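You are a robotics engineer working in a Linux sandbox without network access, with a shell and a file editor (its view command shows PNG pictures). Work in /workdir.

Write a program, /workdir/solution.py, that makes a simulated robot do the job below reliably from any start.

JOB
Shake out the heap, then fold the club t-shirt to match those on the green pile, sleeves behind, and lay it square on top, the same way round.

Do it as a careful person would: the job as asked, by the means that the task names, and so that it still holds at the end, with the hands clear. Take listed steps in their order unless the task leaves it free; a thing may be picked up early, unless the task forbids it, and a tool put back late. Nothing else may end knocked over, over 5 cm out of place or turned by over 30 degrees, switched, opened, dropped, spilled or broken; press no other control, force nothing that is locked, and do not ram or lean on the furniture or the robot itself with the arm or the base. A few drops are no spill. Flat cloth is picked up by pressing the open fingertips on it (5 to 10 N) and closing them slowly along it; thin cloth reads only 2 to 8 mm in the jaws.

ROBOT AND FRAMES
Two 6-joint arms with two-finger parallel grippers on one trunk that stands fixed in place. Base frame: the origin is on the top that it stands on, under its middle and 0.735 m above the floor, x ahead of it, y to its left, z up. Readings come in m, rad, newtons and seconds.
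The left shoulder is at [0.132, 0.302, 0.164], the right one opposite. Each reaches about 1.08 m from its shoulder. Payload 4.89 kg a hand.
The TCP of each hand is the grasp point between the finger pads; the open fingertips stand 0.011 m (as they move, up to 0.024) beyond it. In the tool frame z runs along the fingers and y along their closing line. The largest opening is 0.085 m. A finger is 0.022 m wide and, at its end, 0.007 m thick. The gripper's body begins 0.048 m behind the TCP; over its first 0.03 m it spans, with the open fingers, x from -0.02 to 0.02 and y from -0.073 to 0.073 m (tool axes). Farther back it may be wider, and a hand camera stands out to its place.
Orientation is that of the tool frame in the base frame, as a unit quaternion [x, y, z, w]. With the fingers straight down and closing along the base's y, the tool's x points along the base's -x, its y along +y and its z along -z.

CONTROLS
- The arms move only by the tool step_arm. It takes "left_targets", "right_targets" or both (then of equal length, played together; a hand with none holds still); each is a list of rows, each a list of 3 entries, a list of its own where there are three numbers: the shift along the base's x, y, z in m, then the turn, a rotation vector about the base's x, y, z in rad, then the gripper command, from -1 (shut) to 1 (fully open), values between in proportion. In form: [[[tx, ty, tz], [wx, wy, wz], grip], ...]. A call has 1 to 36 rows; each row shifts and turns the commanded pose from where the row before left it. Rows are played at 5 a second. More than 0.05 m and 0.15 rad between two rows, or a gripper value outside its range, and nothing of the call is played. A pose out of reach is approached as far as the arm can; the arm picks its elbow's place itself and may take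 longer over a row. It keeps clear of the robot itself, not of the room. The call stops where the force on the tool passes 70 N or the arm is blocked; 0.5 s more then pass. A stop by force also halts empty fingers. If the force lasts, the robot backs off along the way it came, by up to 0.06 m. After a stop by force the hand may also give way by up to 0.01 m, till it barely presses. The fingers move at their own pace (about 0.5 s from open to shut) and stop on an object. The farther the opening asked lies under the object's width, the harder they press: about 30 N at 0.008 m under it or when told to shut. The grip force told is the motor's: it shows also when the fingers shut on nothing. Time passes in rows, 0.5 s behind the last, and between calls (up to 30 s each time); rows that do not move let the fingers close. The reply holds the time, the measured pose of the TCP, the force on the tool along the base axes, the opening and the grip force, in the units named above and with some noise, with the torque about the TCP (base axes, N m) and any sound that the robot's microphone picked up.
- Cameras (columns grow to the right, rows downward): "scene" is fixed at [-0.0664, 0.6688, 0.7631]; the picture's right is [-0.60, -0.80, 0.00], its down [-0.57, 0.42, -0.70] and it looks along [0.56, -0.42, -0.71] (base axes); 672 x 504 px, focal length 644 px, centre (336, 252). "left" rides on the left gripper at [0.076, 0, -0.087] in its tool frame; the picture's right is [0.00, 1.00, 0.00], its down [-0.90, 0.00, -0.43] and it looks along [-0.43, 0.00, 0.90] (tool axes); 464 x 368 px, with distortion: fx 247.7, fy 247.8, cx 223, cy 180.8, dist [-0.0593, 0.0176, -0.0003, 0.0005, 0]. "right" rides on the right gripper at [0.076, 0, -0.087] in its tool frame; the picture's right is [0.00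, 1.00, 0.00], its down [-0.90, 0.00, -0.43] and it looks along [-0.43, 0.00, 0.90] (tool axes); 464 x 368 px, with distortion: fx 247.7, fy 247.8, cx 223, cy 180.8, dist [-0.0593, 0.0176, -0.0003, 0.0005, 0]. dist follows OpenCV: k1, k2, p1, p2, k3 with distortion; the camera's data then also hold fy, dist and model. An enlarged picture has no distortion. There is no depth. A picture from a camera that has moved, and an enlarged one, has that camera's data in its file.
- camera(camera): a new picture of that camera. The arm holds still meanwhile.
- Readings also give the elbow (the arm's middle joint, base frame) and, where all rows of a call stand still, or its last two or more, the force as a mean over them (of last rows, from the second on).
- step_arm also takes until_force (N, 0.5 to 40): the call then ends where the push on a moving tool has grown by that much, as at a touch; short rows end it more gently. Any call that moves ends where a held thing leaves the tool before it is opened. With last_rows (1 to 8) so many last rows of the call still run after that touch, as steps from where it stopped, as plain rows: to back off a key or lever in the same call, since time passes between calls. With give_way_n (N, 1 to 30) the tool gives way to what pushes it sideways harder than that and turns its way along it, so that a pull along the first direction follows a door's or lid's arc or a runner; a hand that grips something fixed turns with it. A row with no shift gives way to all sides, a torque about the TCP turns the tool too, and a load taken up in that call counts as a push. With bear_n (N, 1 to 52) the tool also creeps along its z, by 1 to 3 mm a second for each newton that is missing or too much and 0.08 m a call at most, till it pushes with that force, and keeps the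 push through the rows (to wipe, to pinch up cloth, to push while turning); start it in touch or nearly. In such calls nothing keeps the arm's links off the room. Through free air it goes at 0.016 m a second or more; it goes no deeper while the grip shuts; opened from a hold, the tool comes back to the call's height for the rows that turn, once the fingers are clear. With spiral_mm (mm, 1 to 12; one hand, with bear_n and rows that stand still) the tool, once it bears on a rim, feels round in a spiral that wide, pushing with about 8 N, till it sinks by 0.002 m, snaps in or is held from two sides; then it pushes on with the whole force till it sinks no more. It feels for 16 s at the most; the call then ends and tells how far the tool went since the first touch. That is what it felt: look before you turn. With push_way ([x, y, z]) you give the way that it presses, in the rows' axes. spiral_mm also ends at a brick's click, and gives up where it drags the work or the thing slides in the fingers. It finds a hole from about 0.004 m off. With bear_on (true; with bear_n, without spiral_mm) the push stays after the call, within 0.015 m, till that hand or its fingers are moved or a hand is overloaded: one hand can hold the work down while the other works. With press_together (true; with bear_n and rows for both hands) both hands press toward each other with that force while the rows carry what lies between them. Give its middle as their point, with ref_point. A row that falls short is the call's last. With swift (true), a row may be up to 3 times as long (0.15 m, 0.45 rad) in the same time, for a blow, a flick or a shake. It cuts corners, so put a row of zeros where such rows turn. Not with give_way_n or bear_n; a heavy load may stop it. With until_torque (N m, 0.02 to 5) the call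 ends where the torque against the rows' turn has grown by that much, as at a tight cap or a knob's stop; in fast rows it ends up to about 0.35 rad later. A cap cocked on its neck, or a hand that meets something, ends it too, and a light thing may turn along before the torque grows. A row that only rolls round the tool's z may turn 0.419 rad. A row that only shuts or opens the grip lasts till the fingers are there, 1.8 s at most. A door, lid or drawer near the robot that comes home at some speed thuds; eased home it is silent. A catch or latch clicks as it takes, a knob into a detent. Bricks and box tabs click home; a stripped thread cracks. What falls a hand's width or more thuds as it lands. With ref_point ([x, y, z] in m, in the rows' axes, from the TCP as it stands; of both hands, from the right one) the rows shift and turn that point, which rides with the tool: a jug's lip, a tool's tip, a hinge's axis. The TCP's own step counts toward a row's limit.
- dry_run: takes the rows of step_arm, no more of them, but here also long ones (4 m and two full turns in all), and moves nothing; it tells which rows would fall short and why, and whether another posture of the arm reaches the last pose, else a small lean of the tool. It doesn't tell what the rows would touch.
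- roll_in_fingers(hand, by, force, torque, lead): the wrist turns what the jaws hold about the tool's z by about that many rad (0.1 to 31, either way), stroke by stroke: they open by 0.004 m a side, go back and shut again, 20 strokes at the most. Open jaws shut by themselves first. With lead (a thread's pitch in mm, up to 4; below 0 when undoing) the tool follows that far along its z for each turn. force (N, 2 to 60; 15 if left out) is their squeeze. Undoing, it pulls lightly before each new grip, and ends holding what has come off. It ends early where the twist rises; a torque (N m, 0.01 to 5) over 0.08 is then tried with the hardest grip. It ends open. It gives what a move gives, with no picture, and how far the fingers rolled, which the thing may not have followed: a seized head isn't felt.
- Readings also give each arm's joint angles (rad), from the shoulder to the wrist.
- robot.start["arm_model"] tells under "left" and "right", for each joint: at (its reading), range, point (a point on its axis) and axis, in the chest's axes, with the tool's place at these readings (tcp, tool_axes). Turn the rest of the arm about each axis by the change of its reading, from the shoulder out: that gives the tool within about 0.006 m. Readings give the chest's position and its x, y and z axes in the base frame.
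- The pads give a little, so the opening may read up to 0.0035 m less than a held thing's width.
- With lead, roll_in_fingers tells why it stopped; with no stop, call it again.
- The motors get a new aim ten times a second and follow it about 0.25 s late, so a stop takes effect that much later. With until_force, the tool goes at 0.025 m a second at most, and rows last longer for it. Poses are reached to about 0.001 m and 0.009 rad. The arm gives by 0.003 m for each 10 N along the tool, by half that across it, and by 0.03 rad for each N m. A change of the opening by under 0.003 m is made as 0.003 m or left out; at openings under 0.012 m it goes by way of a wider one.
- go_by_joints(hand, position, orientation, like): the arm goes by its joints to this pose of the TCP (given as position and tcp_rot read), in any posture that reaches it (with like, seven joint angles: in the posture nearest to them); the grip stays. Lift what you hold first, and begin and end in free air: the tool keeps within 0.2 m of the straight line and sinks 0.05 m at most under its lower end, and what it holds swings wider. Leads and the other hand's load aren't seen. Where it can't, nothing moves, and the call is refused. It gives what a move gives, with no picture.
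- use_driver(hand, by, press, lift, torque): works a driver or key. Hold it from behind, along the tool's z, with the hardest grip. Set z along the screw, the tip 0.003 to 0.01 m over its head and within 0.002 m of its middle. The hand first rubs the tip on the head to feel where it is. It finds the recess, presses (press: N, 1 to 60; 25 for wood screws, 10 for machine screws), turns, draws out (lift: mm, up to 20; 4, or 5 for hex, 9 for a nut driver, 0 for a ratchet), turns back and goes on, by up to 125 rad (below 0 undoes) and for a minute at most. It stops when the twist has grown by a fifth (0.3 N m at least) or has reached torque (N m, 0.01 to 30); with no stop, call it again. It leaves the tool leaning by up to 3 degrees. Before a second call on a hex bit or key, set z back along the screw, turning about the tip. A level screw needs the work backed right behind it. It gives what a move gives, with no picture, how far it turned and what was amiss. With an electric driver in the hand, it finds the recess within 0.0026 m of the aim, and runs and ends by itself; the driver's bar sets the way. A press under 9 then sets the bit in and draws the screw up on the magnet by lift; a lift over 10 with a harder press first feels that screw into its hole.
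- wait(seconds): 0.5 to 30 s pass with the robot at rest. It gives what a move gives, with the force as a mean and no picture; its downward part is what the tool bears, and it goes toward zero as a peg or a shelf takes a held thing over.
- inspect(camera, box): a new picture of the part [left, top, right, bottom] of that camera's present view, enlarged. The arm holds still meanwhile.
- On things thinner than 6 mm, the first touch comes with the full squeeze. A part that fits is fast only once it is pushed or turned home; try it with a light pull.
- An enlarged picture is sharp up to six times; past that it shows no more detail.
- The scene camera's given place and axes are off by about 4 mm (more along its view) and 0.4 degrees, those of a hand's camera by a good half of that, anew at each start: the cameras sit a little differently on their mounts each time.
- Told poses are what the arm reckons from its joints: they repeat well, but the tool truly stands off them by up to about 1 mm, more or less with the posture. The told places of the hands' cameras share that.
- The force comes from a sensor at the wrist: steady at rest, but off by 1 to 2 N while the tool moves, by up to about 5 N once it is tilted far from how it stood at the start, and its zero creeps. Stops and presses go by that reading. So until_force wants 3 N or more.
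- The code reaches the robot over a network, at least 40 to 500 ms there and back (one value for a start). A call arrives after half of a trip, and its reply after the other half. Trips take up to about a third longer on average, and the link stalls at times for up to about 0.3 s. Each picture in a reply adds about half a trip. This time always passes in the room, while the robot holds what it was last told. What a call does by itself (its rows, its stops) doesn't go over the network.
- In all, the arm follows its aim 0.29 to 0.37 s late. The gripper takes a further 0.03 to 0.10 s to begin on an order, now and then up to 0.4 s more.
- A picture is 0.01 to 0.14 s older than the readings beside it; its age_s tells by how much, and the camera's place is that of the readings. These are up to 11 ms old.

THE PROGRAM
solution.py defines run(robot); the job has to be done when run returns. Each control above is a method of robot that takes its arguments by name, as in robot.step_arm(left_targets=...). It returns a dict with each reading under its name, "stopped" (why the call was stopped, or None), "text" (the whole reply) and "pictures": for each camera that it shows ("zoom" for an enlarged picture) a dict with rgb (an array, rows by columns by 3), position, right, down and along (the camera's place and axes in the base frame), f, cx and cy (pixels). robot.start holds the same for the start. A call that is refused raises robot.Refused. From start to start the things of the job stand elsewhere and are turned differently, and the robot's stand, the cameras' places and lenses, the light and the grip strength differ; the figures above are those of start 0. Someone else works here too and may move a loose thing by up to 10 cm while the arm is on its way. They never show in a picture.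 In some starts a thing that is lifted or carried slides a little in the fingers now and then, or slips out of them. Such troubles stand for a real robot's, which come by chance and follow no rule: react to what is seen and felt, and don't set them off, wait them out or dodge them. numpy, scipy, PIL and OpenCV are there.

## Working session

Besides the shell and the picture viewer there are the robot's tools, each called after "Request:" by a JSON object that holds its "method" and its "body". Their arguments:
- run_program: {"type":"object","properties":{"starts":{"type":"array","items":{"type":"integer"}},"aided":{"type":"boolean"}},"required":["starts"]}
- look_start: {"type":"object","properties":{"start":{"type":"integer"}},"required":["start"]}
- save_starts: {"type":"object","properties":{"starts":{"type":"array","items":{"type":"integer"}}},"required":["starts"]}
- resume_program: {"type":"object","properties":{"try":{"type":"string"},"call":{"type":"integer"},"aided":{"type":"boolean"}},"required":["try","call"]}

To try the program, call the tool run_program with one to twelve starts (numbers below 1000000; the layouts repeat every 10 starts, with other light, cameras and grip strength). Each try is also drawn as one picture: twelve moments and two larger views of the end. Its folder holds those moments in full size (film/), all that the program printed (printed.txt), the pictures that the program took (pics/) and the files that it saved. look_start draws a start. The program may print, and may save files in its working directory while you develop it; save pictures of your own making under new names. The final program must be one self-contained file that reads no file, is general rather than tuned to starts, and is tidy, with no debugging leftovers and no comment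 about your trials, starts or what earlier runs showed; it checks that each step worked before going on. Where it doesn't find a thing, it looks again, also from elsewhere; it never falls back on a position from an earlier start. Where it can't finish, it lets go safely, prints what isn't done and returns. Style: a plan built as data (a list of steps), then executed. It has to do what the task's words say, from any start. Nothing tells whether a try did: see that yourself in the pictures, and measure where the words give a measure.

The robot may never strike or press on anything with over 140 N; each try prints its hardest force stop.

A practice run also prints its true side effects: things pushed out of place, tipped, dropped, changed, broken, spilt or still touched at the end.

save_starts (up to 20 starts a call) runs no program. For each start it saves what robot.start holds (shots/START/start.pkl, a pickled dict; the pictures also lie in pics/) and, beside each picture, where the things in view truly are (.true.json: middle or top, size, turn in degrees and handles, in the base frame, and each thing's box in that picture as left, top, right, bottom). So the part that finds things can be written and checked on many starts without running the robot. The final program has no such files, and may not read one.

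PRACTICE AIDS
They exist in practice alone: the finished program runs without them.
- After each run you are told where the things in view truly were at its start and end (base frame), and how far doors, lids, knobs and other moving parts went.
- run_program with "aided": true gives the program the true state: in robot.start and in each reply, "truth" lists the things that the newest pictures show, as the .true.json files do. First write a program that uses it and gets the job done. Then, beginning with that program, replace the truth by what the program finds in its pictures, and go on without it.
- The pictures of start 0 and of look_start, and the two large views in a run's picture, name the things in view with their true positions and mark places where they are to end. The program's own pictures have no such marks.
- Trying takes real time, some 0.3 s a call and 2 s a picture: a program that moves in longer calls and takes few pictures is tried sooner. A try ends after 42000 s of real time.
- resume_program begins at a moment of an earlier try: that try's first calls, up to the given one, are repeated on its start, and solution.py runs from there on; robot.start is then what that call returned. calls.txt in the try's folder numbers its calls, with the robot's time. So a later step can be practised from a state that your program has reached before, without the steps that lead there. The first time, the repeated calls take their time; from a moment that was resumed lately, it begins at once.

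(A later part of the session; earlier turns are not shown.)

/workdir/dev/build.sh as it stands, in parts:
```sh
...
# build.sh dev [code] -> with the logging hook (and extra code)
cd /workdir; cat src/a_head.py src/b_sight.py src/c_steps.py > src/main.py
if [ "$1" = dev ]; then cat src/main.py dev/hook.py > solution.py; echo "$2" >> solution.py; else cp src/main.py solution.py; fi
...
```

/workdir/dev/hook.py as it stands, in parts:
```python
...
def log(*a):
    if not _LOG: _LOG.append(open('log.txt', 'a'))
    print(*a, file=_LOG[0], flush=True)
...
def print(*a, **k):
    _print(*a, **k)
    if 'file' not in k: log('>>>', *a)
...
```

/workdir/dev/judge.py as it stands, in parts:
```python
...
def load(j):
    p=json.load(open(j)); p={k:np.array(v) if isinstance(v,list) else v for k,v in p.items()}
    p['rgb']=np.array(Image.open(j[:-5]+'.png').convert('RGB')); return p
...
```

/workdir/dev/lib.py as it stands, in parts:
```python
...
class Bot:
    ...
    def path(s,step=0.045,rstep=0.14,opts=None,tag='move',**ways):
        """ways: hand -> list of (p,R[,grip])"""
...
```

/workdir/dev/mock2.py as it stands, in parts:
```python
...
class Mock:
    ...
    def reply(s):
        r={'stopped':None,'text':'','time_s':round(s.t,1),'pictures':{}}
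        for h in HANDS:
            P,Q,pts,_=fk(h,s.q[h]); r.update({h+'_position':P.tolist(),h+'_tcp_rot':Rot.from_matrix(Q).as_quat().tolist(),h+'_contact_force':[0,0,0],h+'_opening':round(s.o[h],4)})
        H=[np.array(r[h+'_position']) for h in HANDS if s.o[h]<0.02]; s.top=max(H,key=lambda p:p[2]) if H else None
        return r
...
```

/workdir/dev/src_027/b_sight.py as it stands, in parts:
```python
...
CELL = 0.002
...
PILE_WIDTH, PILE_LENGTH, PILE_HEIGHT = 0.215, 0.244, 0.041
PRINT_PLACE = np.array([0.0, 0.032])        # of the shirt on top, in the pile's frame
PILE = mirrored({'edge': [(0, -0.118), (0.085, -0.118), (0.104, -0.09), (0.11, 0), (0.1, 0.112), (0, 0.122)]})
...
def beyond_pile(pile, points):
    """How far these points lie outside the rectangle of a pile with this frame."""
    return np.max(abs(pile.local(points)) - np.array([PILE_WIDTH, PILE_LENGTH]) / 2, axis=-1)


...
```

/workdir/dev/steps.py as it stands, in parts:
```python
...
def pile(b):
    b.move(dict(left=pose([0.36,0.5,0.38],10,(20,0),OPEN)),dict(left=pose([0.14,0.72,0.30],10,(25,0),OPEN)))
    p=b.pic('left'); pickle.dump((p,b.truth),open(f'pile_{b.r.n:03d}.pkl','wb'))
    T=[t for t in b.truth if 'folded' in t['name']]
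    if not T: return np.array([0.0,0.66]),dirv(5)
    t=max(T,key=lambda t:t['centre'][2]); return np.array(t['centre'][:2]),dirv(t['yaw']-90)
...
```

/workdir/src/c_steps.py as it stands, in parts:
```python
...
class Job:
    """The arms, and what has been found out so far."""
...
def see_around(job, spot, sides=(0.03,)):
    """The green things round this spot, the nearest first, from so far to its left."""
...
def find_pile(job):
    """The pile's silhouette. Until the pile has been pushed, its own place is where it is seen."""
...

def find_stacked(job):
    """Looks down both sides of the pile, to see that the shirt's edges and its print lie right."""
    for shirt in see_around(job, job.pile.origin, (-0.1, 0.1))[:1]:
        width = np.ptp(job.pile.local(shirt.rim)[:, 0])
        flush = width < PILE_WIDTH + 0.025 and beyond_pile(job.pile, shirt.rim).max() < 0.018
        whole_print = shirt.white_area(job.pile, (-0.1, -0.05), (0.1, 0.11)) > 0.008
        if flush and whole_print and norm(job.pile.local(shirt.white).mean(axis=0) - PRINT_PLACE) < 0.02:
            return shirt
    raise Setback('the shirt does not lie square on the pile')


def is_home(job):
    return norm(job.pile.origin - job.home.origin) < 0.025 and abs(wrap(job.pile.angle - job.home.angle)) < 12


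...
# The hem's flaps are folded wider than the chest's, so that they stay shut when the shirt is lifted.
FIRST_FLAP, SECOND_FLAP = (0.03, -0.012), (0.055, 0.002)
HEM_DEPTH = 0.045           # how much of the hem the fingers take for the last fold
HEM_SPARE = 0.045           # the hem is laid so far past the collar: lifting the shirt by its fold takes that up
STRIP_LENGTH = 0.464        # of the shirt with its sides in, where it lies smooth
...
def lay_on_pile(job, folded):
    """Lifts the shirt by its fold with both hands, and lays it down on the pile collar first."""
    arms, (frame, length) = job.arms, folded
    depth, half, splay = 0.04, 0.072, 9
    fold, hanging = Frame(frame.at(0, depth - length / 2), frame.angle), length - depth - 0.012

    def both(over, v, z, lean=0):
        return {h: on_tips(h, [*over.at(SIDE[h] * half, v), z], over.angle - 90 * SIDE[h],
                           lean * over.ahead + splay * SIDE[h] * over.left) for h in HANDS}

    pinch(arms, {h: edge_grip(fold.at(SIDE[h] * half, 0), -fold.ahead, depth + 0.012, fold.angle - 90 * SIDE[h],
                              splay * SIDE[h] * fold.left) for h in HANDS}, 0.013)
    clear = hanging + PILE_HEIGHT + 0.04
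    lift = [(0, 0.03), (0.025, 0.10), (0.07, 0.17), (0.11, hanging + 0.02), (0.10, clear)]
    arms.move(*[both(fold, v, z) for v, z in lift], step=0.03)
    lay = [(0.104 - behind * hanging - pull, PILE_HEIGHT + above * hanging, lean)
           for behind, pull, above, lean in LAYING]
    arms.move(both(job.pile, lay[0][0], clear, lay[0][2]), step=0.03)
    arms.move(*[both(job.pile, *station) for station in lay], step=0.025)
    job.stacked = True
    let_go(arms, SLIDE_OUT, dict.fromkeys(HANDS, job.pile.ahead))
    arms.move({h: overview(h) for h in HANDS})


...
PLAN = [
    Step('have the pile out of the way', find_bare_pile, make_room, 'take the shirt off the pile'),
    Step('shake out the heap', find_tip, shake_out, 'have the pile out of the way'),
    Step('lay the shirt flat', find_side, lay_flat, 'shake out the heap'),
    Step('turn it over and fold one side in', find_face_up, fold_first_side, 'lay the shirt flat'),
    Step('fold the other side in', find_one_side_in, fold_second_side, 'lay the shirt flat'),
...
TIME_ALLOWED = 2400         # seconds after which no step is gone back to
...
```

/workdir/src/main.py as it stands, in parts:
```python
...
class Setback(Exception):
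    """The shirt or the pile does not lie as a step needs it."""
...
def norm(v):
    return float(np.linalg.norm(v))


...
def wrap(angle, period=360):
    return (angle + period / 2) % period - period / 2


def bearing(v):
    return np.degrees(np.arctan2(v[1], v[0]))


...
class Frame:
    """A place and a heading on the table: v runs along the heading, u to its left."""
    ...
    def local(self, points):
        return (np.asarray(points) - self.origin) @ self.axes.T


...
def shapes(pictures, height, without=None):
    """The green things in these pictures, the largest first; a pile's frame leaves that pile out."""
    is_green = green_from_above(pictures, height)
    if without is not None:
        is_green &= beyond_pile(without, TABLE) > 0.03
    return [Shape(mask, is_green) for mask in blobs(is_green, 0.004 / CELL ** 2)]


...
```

Request:
{"method": "resume_program", "body": {"try": "026_start42", "call": 62, "aided": true}}

```text
start 42: the program ran to its end; ended at 300 s after 51 calls; force stops 0; side effects: club pile was pushed out of place; picture: runs/029_start42/film.png
truly, at the start (base frame, m): green club t-shirt middle [0.292, 0.456, 0.03], its own corners (two of the hem, then the upper outer ends) [[0.279, 0.535, 0.002], [0.262, 0.454, 0.005], [0.209, 0.432, 0.001], [0.351, 0.543, 0.001]], the middle of its top edge [0.31, 0.356, 0.009], 18% lying open
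truly, at the end (base frame, m): green club t-shirt middle [0.365, 0.148, 0.055], its own corners (two of the hem, then the upper outer ends) [[0.246, 0.064, 0.044], [0.254, 0.237, 0.051], [0.34, 0.134, 0.066], [0.332, 0.179, 0.049]], the middle of its top edge [0.249, 0.131, 0.046], 29% lying open; folded green t-shirt middle [0.357, 0.15, 0.031], turned 92.0 degrees; folded green t-shirt middle [0.35, 0.153, 0.01], turned 89.0 degrees
real 829 calls 51
```

Request:
{"method": "resume_program", "body": {"try": "026_start39", "call": 70, "aided": true}}

```text
start 39: the program ran to its end; ended at 336 s after 51 calls; force stops 0; side effects: club pile was pushed out of place; picture: runs/030_start39/film.png
truly, at the start (base frame, m): green club t-shirt middle [0.289, 0.452, 0.03], its own corners (two of the hem, then the upper outer ends) [[0.228, 0.505, 0.002], [0.267, 0.432, 0.005], [0.241, 0.381, 0.001], [0.278, 0.557, 0.001]], the middle of its top edge [0.367, 0.388, 0.009], 18% lying open
truly, at the end (base frame, m): green club t-shirt middle [0.366, 0.15, 0.053], its own corners (two of the hem, then the upper outer ends) [[0.229, 0.066, 0.048], [0.238, 0.187, 0.059], [0.349, 0.114, 0.047], [0.36, 0.176, 0.056]], the middle of its top edge [0.253, 0.158, 0.058], 28% lying open; folded green t-shirt middle [0.352, 0.151, 0.031], turned 92.0 degrees; folded green t-shirt middle [0.346, 0.153, 0.01], turned 90.0 degrees
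see that it lies square the shirt does not lie square on the pile
real 632 calls 51
```

Request:
{"method": "resume_program", "body": {"try": "026_start40", "call": 70, "aided": true}}

```text
start 40: the program ran to its end; ended at 317 s after 51 calls; force stops 0; side effects: club pile was pushed out of place; picture: runs/031_start40/film.png
truly, at the start (base frame, m): green club t-shirt middle [0.289, 0.454, 0.03], its own corners (two of the hem, then the upper outer ends) [[0.24, 0.516, 0.002], [0.264, 0.437, 0.005], [0.229, 0.392, 0.001], [0.298, 0.558, 0.001]], the middle of its top edge [0.354, 0.375, 0.009], 17% lying open
truly, at the end (base frame, m): green club t-shirt middle [0.369, 0.149, 0.054], its own corners (two of the hem, then the upper outer ends) [[0.234, 0.097, 0.05], [0.232, 0.221, 0.057], [0.338, 0.13, 0.047], [0.359, 0.164, 0.063]], the middle of its top edge [0.259, 0.138, 0.051], 30% lying open; folded green t-shirt middle [0.353, 0.15, 0.031], turned 91.0 degrees; folded green t-shirt middle [0.347, 0.154, 0.01], turned 89.0 degrees
see that it lies square the shirt does not lie square on the pile
real 576 calls 51
```

Request:
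{"method": "resume_program", "body": {"try": "026_start41", "call": 70, "aided": true}}

```text
start 41: the program ran to its end; ended at 326 s after 51 calls; force stops 0; side effects: club pile was pushed out of place; picture: runs/032_start41/film.png
truly, at the start (base frame, m): green club t-shirt middle [0.296, 0.457, 0.03], its own corners (two of the hem, then the upper outer ends) [[0.335, 0.527, 0.002], [0.271, 0.474, 0.005], [0.216, 0.489, 0.001], [0.396, 0.488, 0.001]], the middle of its top edge [0.249, 0.367, 0.009], 17% lying open
truly, at the end (base frame, m): green club t-shirt middle [0.37, 0.154, 0.053], its own corners (two of the hem, then the upper outer ends) [[0.234, 0.067, 0.037], [0.235, 0.209, 0.054], [0.339, 0.13, 0.047], [0.355, 0.173, 0.063]], the middle of its top edge [0.258, 0.167, 0.057], 30% lying open; folded green t-shirt middle [0.352, 0.151, 0.031], turned 91.0 degrees; folded green t-shirt middle [0.346, 0.154, 0.01], turned 89.0 degrees
see that it lies square the shirt does not lie square on the pile
real 755 calls 51
```

```bash
cd /workdir; python3 dev/cmp.py 029_start42 030_start39 031_start40 032_start41; grep -h -E "= find_(strip|folded)" runs/0{29,30,31,32}_start*/log.txt | cut -c1-120
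```

```text
029_start42 corners [[-111, -104], [118, -85], [-105, 112], [101, 111]] hem [[-82, -114], [91, -100]] neck [-15, -109] top 0.079 sil [-120, 115, -124, 115] print [-9. 40.]
030_start39 corners [[-101, -125], [103, -113], [-105, 112], [91, 130]] hem [[-81, -126], [40, -113]] neck [10, -99] top 0.076 sil [-112, 106, -118, 131] print [-5. 60.]
031_start40 corners [[-101, -120], [97, -111], [-110, 120], [109, 113]] hem [[-51, -120], [73, -120]] neck [-10, -94] top 0.075 sil [-119, 109, -130, 122] print [-6. 59.]
032_start41 corners [[-112, -111], [101, -112], [-99, 117], [102, 125]] hem [[-82, -119], [60, -116]] neck [18, -94] top 0.075 sil [-120, 122, -119, 129] print [ 3. 62.]
  = find_strip c8 (F([.258,-.154],101.3) .463) 
  = find_folded c17 (F([.203,.138],99.5) .242) 
  = find_strip c8 (F([.252,.153],-100.2) .47) 
  = find_folded c17 (F([.2,-.152],-97.1) .252) 
  = find_strip c8 (F([.244,.157],-96.8) .466) 
  = find_folded c17 (F([.215,-.15],-93.4) .248) 
  = find_strip c8 (F([.26,.15],-100.7) .466) 
  = find_folded c17 (F([.203,-.151],-98.7) .249) 
```

View /workdir/m.png

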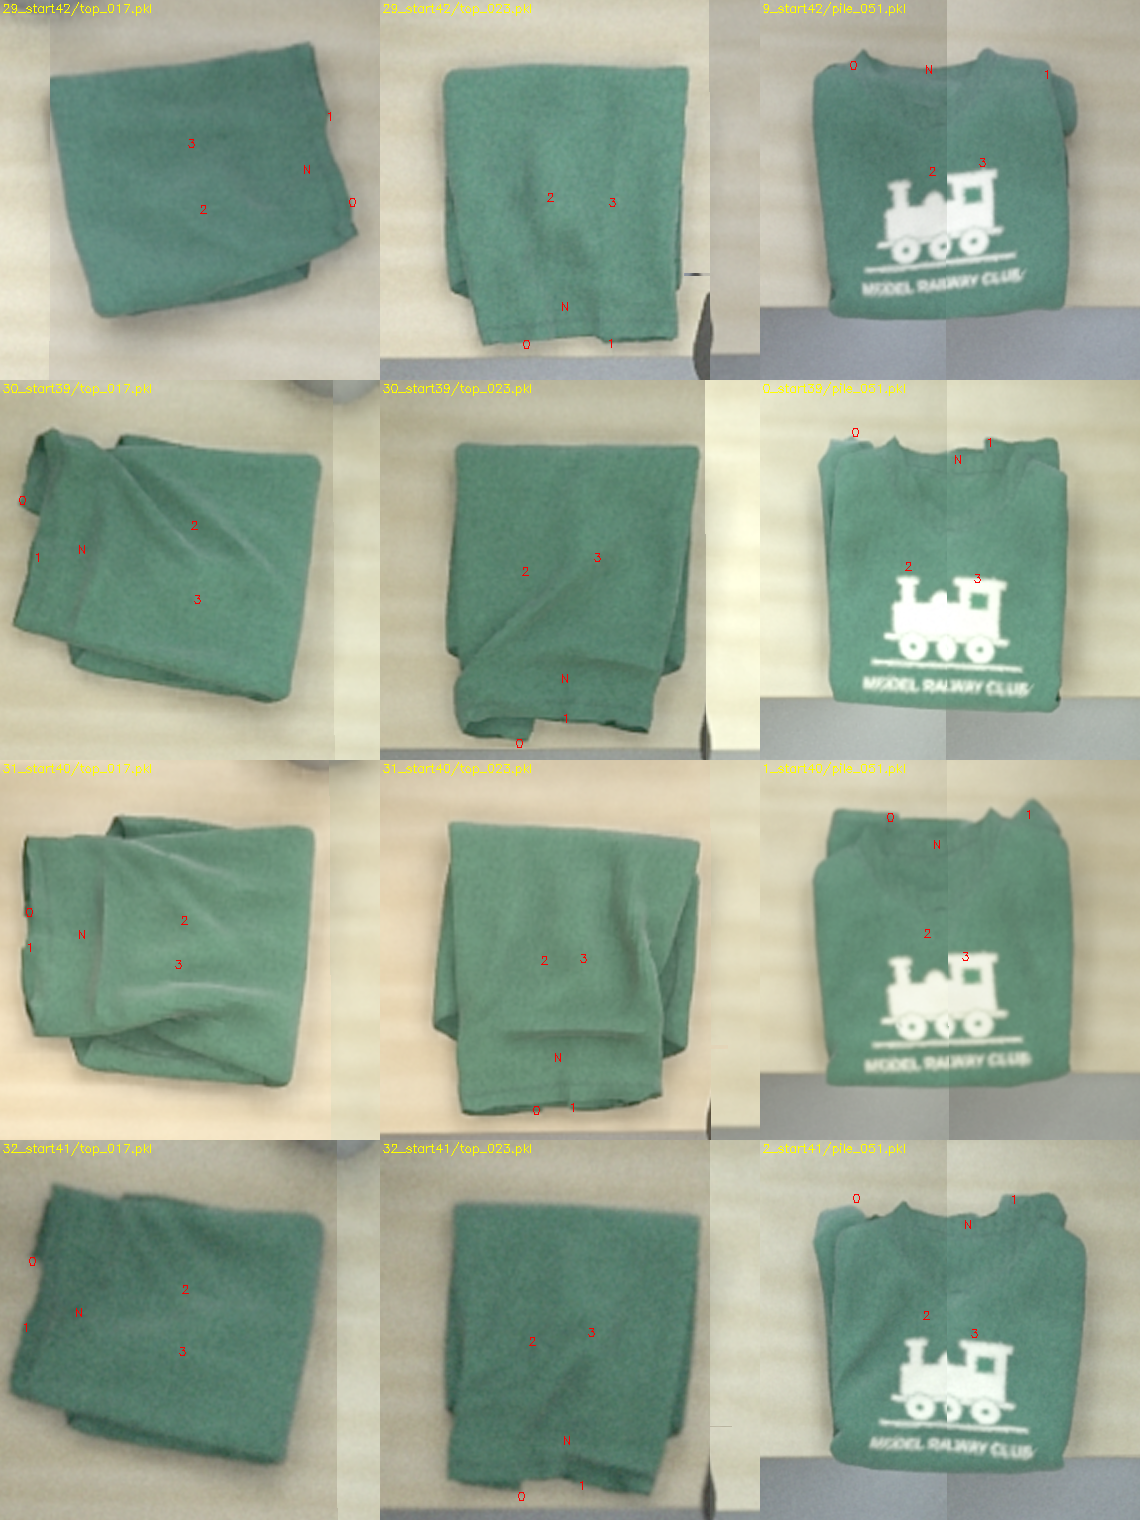

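```bash
cd /workdir; grep -h -B1 -E "= find_(strip|folded|set_aside)" runs/0{29,30,31,32}_start*/log.txt | grep box | cut -c1-80; cat > /tmp/chk2.py <<'E'
import sys,glob,re,pickle,numpy as np,cv2
sys.path.insert(0,'/workdir/src'); import main as M
R=[]
for d in sorted(glob.glob('/workdir/runs/02[4-9]_start*')+glob.glob('/workdir/runs/03*_start*')):
    try: L=open(d+'/log.txt').read()
    except: continue
    F=sorted(glob.glob(d+'/pile_*.pkl'))
    for m in re.finditer(r'= lay_on_pile c(\d+)',L):
        f=next((f for f in F if int(f[-7:-4])>int(m.group(1))),None)
        fr=re.findall(r'= find_pile c\d+ S\S+ F\(\[(\S+?),(\S+?)\],(\S+?)\)',L[:m.start()])[-1]
        fr=M.Frame([float(fr[0]),float(fr[1])],float(fr[2]))
        P,T=pickle.load(open(f,'rb'))
        s=sorted(M.shapes(P,0.05),key=lambda s:M.norm(s.centre-fr.origin))[0]
        w=fr.local(s.white); w=w[(abs(w[:,0])<0.095)&(w[:,1]>-0.05)&(w[:,1]<0.125)]
        sh=[t for t in T if 'club' in t['name']][0]; nk=fr.local(sh['neck'][:2])
        # rotation by sharpest row profile
        A=np.arange(-15,15.1,0.5); sc=[]
        for a in A:
            v=M.Frame((0,0),a).local(w[:,::-1])[:,1]; h=np.histogram(v,np.arange(-0.06,0.14,0.001))[0]; h=np.convolve(h,np.ones(4),'same'); sc.append((h.astype(float)**2).sum())
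        a=A[np.argmax(sc)]; c=w.mean(0); rect=M.wrap(cv2.minAreaRect(w[:,::-1].astype('f4'))[2],90)
        print(f[-24:],'print',np.round(c*1e3),'rot',a,'rect',round(rect,1),'neck',np.round(nk*1e3),'est',round(1e3*(c[0]-0.155*np.sin(np.radians(rect)))))
        R.append((c[0]*1e3,a,rect,nk[0]*1e3))
R=np.array(R)
for k in (1,2):
    X=np.c_[R[:,0],R[:,k],np.ones(len(R))]; b=np.linalg.lstsq(X,R[:,3],rcond=None)[0]; print(b,np.std(X@b-R[:,3]),np.std(R[:,3]))
E
python3 /tmp/chk2.py
```

```text
    box (F([.21,.073],100.4) .213 .463) fill 0.98
    box (F([.203,.138],99.5) .213 .242) fill 0.96
    box (F([.326,-.128],0.0) .21 .242) fill 0.97
    box (F([.325,-.128],0.0) .21 .24) fill 0.97
    box (F([.209,-.078],-99.5) .21 .47) fill 0.96
    box (F([.2,-.152],-97.1) .213 .252) fill 0.95
    box (F([.321,-.12],-0.6) .213 .256) fill 0.93
    box (F([.322,-.121],-2.2) .21 .257) fill 0.94
    box (F([.225,-.076],-99.9) .224 .466) fill 0.93
    box (F([.215,-.15],-93.4) .223 .248) fill 0.94
    box (F([.322,-.127],-3.2) .222 .249) fill 0.94
    box (F([.322,-.127],-3.0) .222 .248) fill 0.94
    box (F([.215,-.078],-99.9) .218 .466) fill 0.97
    box (F([.203,-.151],-98.7) .218 .249) fill 0.96
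    box (F([.32,-.123],-2.4) .215 .247) fill 0.96
    box (F([.32,-.124],-3.6) .215 .248) fill 0.97
024_start26/pile_134.pkl print [-9. 39.] rot 1.0 rect 0.9 neck [  4. -94.] est -12
024_start27/pile_153.pkl print [ 0. 26.] rot -1.5 rect -3.0 neck [ 11. -96.] est 8
024_start28/pile_141.pkl print [-3. 52.] rot -1.5 rect -0.9 neck [  7. -89.] est -1
024_start29/pile_113.pkl print [-3. 38.] rot -1.0 rect -14.4 neck [ 14. -88.] est 36
024_start30/pile_167.pkl print [ 3. 34.] rot -2.5 rect -2.1 neck [ 19. -94.] est 9
024_start31/pile_115.pkl print [-4. 31.] rot 2.0 rect 0.8 neck [   4. -107.] est -6
025_start32/pile_188.pkl print [ 3. 29.] rot -2.5 rect -2.2 neck [   8. -123.] est 9
025_start33/pile_102.pkl print [ 9. 39.] rot -2.5 rect -3.3 neck [  24. -114.] est 18
025_start33/pile_399.pkl print [ 7. 29.] rot -2.0 rect -0.6 neck [   9. -110.] est 9
025_start34/pile_155.pkl print [ 5. 30.] rot -2.0 rect -2.1 neck [  12. -119.] est 11
025_start35/pile_152.pkl print [11. 35.] rot -5.0 rect -5.0 neck [  24. -117.] est 25
025_start36/pile_208.pkl print [ 4. 28.] rot -3.0 rect -4.4 neck [  10. -125.] est 16
025_start36/pile_353.pkl print [ 2. 32.] rot -1.5 rect -1.2 neck [   4. -119.] est 6
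025_start37/pile_151.pkl print [ 4. 30.] rot -5.0 rect -4.8 neck [  23. -119.] est 17
025_start37/pile_296.pkl print [ 7. 28.] rot -4.0 rect -3.5 neck [  15. -120.] est 16
026_start38/pile_138.pkl print [ 2. 27.] rot -1.5 rect -0.4 neck [   6. -122.] est 3
026_start39/pile_115.pkl print [ 1. 27.] rot -3.0 rect -3.4 neck [  10. -125.] est 10
026_start40/pile_115.pkl print [-3. 45.] rot 4.0 rect 3.8 neck [ -11. -106.] est -13
026_start41/pile_115.pkl print [ 5. 33.] rot -2.0 rect -2.2 neck [  10. -120.] est 11
026_start41/pile_406.pkl print [ 4. 32.] rot 0.5 rect 0.1 neck [  -1. -121.] est 3
026_start42/pile_107.pkl print [-4. 24.] rot 0.5 rect 0.4 neck [   2. -122.] est -5
026_start43/pile_364.pkl print [-5. 33.] rot 1.5 rect 0.3 neck [  -6. -113.] est -6
028_start42/pile_051.pkl print [-1. 31.] rot 0.0 rect 0.0 neck [  13. -112.] est -1
029_start42/pile_051.pkl print [-5. 47.] rot 5.5 rect 6.1 neck [ -15. -101.] est -22
030_start39/pile_051.pkl print [ 1. 60.] rot -3.0 rect -0.6 neck [ 12. -99.] est 3
031_start40/pile_051.pkl print [-2. 64.] rot 2.5 rect 3.3 neck [ -8. -89.] est -11
032_start41/pile_051.pkl print [ 6. 63.] rot -4.0 rect -4.8 neck [ 20. -93.] est 19
[ 0.01708517 -3.48414823  4.19335309] 4.449111208809615 10.016116396219074
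[ 0.97856832 -1.45530044  4.37510646] 5.556713236559534 10.016116396219074
```

```bash
cd /workdir; python3 - <<'E'
def edit(p, pairs):
    s=open(p).read()
    for a,b in pairs:
        assert s.count(a)==1,(a,s.count(a))
        s=s.replace(a,b)
    open(p,'w').write(s)
s=open('src/c_steps.py').read()
old=s[s.index("def find_stacked(job):"):s.index("def is_home(job):")]
new='''def misfit(shirt, pile):
    """The worst of the ways in which a shirt differs from the pile it lies on; up to 1 is a good match."""
    white = pile.local(shirt.white)
    white = white[np.all(abs(white - PRINT_PLACE) < [0.095, 0.085], axis=1)]
    halves = [white[abs(white[:, 0] - u) < 0.02, 1] for u in (-0.045, 0.045)]
    if len(white) * CELL ** 2 < 0.008 or min(map(len, halves)) == 0:
        return np.inf
    skew = bearing([0.09, np.percentile(halves[1], 96) - np.percentile(halves[0], 96)])
    width = np.ptp(pile.local(shirt.rim)[:, 0])
    return max((width - PILE_WIDTH) / 0.019, beyond_pile(pile, shirt.rim).max() / 0.018,
               norm(white.mean(axis=0) - PRINT_PLACE) / 0.018, abs(skew) / 5.5)


def find_stacked(job):
    """Looks down both sides of the pile at the shirt's edges and print, the more strictly the more time is left."""
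    allowed = 1 if job.arms.reply['time_s'] < TIME_ALLOWED / 2 else 1.3
    for shirt in see_around(job, job.pile.origin, (-0.1, 0.1))[:1]:
        if misfit(shirt, job.pile) < allowed:
            return shirt
    raise Setback('the shirt does not lie square on the pile')


'''
edit('src/c_steps.py',[(old,new),
("HEM_SPARE = 0.045 ","HEM_SPARE = 0.04  "),
("FIRST_FLAP, SECOND_FLAP = (0.03, -0.012), (0.055, 0.002)","FIRST_FLAP, SECOND_FLAP = (0.022, -0.012), (0.043, 0.002)"),
("lay = [(0.104 - behind","lay = [(0.101 - behind"),
])
edit('src/b_sight.py',[("PRINT_PLACE = np.array([0.0, 0.032])        # of the shirt on top, in the pile's frame","PRINT_PLACE = np.array([0.0, 0.052])        # the middle of its print")])
E
cat > /tmp/extra.py <<'E'
def DEV(robot):
    job = Job(robot); find_pile(job)
    names = [s.aim for s in PLAN]
    try:
        for step in PLAN[names.index('turn it over and fold one side in'):names.index('slide the pile back')]:
            found = step.find(job)
            if step.do: step.do(job, found)
    except (Setback, Mishap) as e: print(step.aim, e)
E
dev/build.sh dev "$(cat /tmp/extra.py)"
cat > /tmp/chk3.py <<'E'
import sys,glob,re,pickle,numpy as np,cv2
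sys.path.insert(0,'/workdir/src'); import main as M
for d in sorted(sum((glob.glob('/workdir/runs/'+a+'_start*') for a in sys.argv[1:]),[])):
    try: L=open(d+'/log.txt').read()
    except: continue
    F=sorted(glob.glob(d+'/pile_*.pkl'))
    for m in re.finditer(r'= lay_on_pile c(\d+)',L):
        f=next((f for f in F if int(f[-7:-4])>int(m.group(1))),None)
        fr=re.findall(r'= find_pile c\d+ S\S+ F\(\[(\S+?),(\S+?)\],(\S+?)\)',L[:m.start()])[-1]
        fr=M.Frame([float(fr[0]),float(fr[1])],float(fr[2]))
        P,T=pickle.load(open(f,'rb'))
        s=sorted(M.shapes(P,0.05),key=lambda s:M.norm(s.centre-fr.origin))[0]
        w=fr.local(s.white); w=w[np.all(abs(w-M.PRINT_PLACE)<[0.095,0.085],axis=1)]
        hv=[w[abs(w[:,0]-u)<0.02,1] for u in (-0.045,0.045)]
        sh=[t for t in T if 'club' in t['name']][0]; nk=fr.local(sh['neck'][:2]); hem=fr.local(np.array(sh['own_corners'])[:2,:2]); uv=fr.local(s.rim)*1e3
        print(f[-24:],'area',round(len(w)*4e-6,4),'print',np.round(w.mean(0)*1e3),'skew',round(M.bearing([0.09,np.percentile(hv[1],96)-np.percentile(hv[0],96)]),1),'neck',np.round(nk*1e3),'hem-neck',round(1e3*(nk[1]-hem[:,1].mean())),'hem u',np.round(hem[:,0]*1e3),'w',round(np.ptp(uv[:,0])),'v',round(uv[:,1].min()),round(uv[:,1].max()),'misfit',round(M.misfit(s,fr),2))
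E
python3 /tmp/chk3.py 025 026 028 029 030 031 032; grep -E "= lay_flat|= find_face_up" runs/026_start{38,39,40,41,42}/log.txt runs/025_start33/log.txt | cut -c1-60
```

```text
1289 solution.py
025_start32/pile_188.pkl area 0.0102 print [ 3. 29.] skew 2.8 neck [   8. -123.] hem-neck -40 hem u [-72.  54.] w 218 v -124 124 misfit 1.31
025_start33/pile_102.pkl area 0.0087 print [ 9. 39.] skew 0.8 neck [  24. -114.] hem-neck -18 hem u [-93.  54.] w 246 v -129 124 misfit 1.64
025_start33/pile_399.pkl area 0.0088 print [ 7. 29.] skew 1.5 neck [   9. -110.] hem-neck -39 hem u [-58.  66.] w 228 v -126 126 misfit 1.36
025_start34/pile_155.pkl area 0.0092 print [ 5. 30.] skew 0.7 neck [  12. -119.] hem-neck -25 hem u [-51.  39.] w 215 v -122 124 misfit 1.27
025_start35/pile_152.pkl area 0.0094 print [11. 35.] skew 3.0 neck [  24. -117.] hem-neck -15 hem u [-59. 100.] w 225 v -126 123 misfit 1.14
025_start36/pile_208.pkl area 0.0094 print [ 4. 28.] skew 1.9 neck [  10. -125.] hem-neck -47 hem u [-57.  74.] w 235 v -124 123 misfit 1.33
025_start36/pile_353.pkl area 0.0097 print [ 2. 32.] skew 0.7 neck [   4. -119.] hem-neck -52 hem u [-74.  48.] w 208 v -116 127 misfit 1.14
025_start37/pile_151.pkl area 0.0098 print [ 4. 30.] skew 3.0 neck [  23. -119.] hem-neck -36 hem u [-59.  43.] w 232 v -120 124 misfit 1.25
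025_start37/pile_296.pkl area 0.0099 print [ 7. 28.] skew 2.8 neck [  15. -120.] hem-neck -45 hem u [-106.   56.] w 262 v -112 120 misfit 2.46
026_start38/pile_138.pkl area 0.0096 print [ 2. 27.] skew 1.6 neck [   6. -122.] hem-neck -44 hem u [-101.   64.] w 220 v -118 121 misfit 1.42
026_start39/pile_115.pkl area 0.0089 print [ 1. 27.] skew 2.2 neck [  10. -125.] hem-neck -40 hem u [-48.  45.] w 217 v -123 125 misfit 1.39
026_start40/pile_115.pkl area 0.0095 print [-3. 45.] skew -3.4 neck [ -11. -106.] hem-neck -17 hem u [-36.  38.] w 229 v -119 129 misfit 0.73
026_start41/pile_115.pkl area 0.0083 print [ 5. 33.] skew 1.1 neck [  10. -120.] hem-neck -24 hem u [-101.   73.] w 246 v -126 126 misfit 1.64
026_start41/pile_406.pkl area 0.0086 print [ 4. 32.] skew -1.4 neck [  -1. -121.] hem-neck -33 hem u [-90.  51.] w 234 v -127 127 misfit 1.15
026_start42/pile_107.pkl area 0.0089 print [-4. 24.] skew -0.4 neck [   2. -122.] hem-neck -34 hem u [-66.  67.] w 227 v -124 122 misfit 1.56
026_start43/pile_364.pkl area 0.0096 print [-5. 33.] skew -0.1 neck [  -6. -113.] hem-neck -40 hem u [-66.  37.] w 215 v -116 130 misfit 1.09
028_start42/pile_051.pkl area 0.0088 print [-1. 31.] skew 0.0 neck [  13. -112.] hem-neck -19 hem u [-87.  49.] w 244 v -123 119 misfit 1.53
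029_start42/pile_051.pkl area 0.0088 print [-5. 47.] skew -5.7 neck [ -15. -101.] hem-neck -1 hem u [-82.  91.] w 234 v -115 122 misfit 1.03
030_start39/pile_051.pkl area 0.0085 print [ 1. 60.] skew 3.1 neck [ 12. -99.] hem-neck 20 hem u [-80.  41.] w 218 v -116 129 misfit 0.56
031_start40/pile_051.pkl area 0.0093 print [-2. 64.] skew -3.3 neck [ -8. -89.] hem-neck 26 hem u [-49.  75.] w 228 v -125 126 misfit 0.68
032_start41/pile_051.pkl area 0.0081 print [ 6. 63.] skew 3.4 neck [ 20. -93.] hem-neck 24 hem u [-80.  62.] w 242 v -118 130 misfit 1.42
runs/026_start38/log.txt:  = lay_flat c74  
runs/026_start38/log.txt:  = find_face_up c77 (F([.24,.194],
runs/026_start39/log.txt:  = lay_flat c38  
runs/026_start39/log.txt:  = lay_flat c51  
runs/026_start39/log.txt:  = find_face_up c54 (F([.242,.163]
runs/026_start40/log.txt:  = lay_flat c38  
runs/026_start40/log.txt:  = lay_flat c51  
runs/026_start40/log.txt:  = find_face_up c54 (F([.227,.171]
runs/026_start41/log.txt:  = lay_flat c38  
runs/026_start41/log.txt:  = lay_flat c51  
runs/026_start41/log.txt:  = find_face_up c54 (F([.24,.171],
runs/026_start41/log.txt:  = lay_flat c182  
runs/026_start41/log.txt:  = lay_flat c195  
runs/026_start41/log.txt:  = lay_flat c208  
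runs/026_start41/log.txt:  = lay_flat c221  
runs/026_start41/log.txt:  = lay_flat c234  
runs/026_start41/log.txt:  = find_face_up c237 (F([.231,-.19
runs/026_start41/log.txt:  = lay_flat c303  
runs/026_start41/log.txt:  = lay_flat c335  
runs/026_start41/log.txt:  = lay_flat c348  
runs/026_start41/log.txt:  = find_face_up c351 (F([.242,.164
runs/026_start42/log.txt:  = lay_flat c43  
runs/026_start42/log.txt:  = find_face_up c46 (F([.226,-.161
runs/025_start33/log.txt:  = lay_flat c38  
runs/025_start33/log.txt:  = find_face_up c41 (F([.246,-.169
runs/025_start33/log.txt:  = lay_flat c168  
runs/025_start33/log.txt:  = lay_flat c181  
runs/025_start33/log.txt:  = lay_flat c194  
runs/025_start33/log.txt:  = lay_flat c296  
runs/025_start33/log.txt:  = lay_flat c328  
runs/025_start33/log.txt:  = lay_flat c341  
runs/025_start33/log.txt:  = find_face_up c344 (F([.23,-.166
```

```bash
cd /workdir; sed -i 's/if len(white) \* CELL \*\* 2 < 0.008 or/if len(white) * CELL ** 2 < 0.006 or/; s/abs(skew) \/ 5.5)/abs(skew) \/ 6)/' src/c_steps.py; dev/build.sh dev "$(cat /tmp/extra.py)"
```

```text
1289 solution.py
```

Request:
{"method": "resume_program", "body": {"try": "026_start42", "call": 44, "aided": true}}

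```text
start 42: the program ran to its end; ended at 298 s after 67 calls; force stops 0; side effects: club pile was pushed out of place; picture: runs/033_start42/film.png
truly, at the start (base frame, m): green club t-shirt middle [0.292, 0.456, 0.03], its own corners (two of the hem, then the upper outer ends) [[0.279, 0.535, 0.002], [0.262, 0.454, 0.005], [0.209, 0.432, 0.001], [0.351, 0.543, 0.001]], the middle of its top edge [0.31, 0.356, 0.009], 18% lying open
truly, at the end (base frame, m): green club t-shirt middle [0.363, 0.149, 0.052], its own corners (two of the hem, then the upper outer ends) [[0.237, 0.11, 0.053], [0.234, 0.226, 0.053], [0.334, 0.128, 0.061], [0.342, 0.184, 0.046]], the middle of its top edge [0.247, 0.131, 0.049], 29% lying open; folded green t-shirt middle [0.357, 0.15, 0.031], turned 91.0 degrees; folded green t-shirt middle [0.349, 0.153, 0.01], turned 89.0 degrees
real 1099 calls 67
```

Request:
{"method": "resume_program", "body": {"try": "026_start41", "call": 52, "aided": true}}

```text
start 41: the program ran to its end; ended at 325 s after 67 calls; force stops 0; side effects: club pile was pushed out of place; picture: runs/034_start41/film.png
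truly, at the start (base frame, m): green club t-shirt middle [0.296, 0.457, 0.03], its own corners (two of the hem, then the upper outer ends) [[0.335, 0.527, 0.002], [0.271, 0.474, 0.005], [0.216, 0.489, 0.001], [0.396, 0.488, 0.001]], the middle of its top edge [0.249, 0.367, 0.009], 17% lying open
truly, at the end (base frame, m): green club t-shirt middle [0.361, 0.152, 0.053], its own corners (two of the hem, then the upper outer ends) [[0.226, 0.083, 0.061], [0.23, 0.225, 0.043], [0.322, 0.125, 0.047], [0.354, 0.169, 0.062]], the middle of its top edge [0.25, 0.142, 0.057], 30% lying open; folded green t-shirt middle [0.351, 0.151, 0.031], turned 91.0 degrees; folded green t-shirt middle [0.345, 0.154, 0.01], turned 89.0 degrees
real 1322 calls 67
```

Request:
{"method": "resume_program", "body": {"try": "026_start38", "call": 75, "aided": true}}

```text
start 38: the program ran to its end; ended at 382 s after 67 calls; force stops 0; side effects: club pile was pushed out of place; picture: runs/035_start38/film.png
truly, at the start (base frame, m): green club t-shirt middle [0.301, 0.453, 0.03], its own corners (two of the hem, then the upper outer ends) [[0.381, 0.458, 0.002], [0.302, 0.483, 0.005], [0.285, 0.537, 0.001], [0.383, 0.386, 0.001]], the middle of its top edge [0.201, 0.444, 0.009], 18% lying open
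truly, at the end (base frame, m): green club t-shirt middle [0.361, 0.148, 0.057], its own corners (two of the hem, then the upper outer ends) [[0.246, 0.036, 0.05], [0.251, 0.171, 0.047], [0.333, 0.123, 0.05], [0.332, 0.165, 0.073]], the middle of its top edge [0.246, 0.172, 0.053], 28% lying open; folded green t-shirt middle [0.354, 0.15, 0.031], turned 92.0 degrees; folded green t-shirt middle [0.348, 0.153, 0.01], turned 89.0 degrees
see that it lies square the shirt does not lie square on the pile
real 1255 calls 67
```

Request:
{"method": "resume_program", "body": {"try": "025_start33", "call": 39, "aided": true}}

```text
start 33: the program ran to its end; ended at 279 s after 67 calls; force stops 0; side effects: club pile was pushed out of place; picture: runs/036_start33/film.png
truly, at the start (base frame, m): green club t-shirt middle [0.296, 0.457, 0.03], its own corners (two of the hem, then the upper outer ends) [[0.331, 0.529, 0.002], [0.27, 0.473, 0.005], [0.214, 0.485, 0.001], [0.394, 0.494, 0.001]], the middle of its top edge [0.253, 0.365, 0.009], 18% lying open
truly, at the end (base frame, m): green club t-shirt middle [0.361, 0.158, 0.054], its own corners (two of the hem, then the upper outer ends) [[0.23, 0.107, 0.054], [0.236, 0.204, 0.054], [0.338, 0.135, 0.062], [0.333, 0.187, 0.051]], the middle of its top edge [0.245, 0.161, 0.05], 29% lying open; folded green t-shirt middle [0.355, 0.151, 0.031], turned 91.0 degrees; folded green t-shirt middle [0.348, 0.154, 0.01], turned 89.0 degrees
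real 1196 calls 67
```

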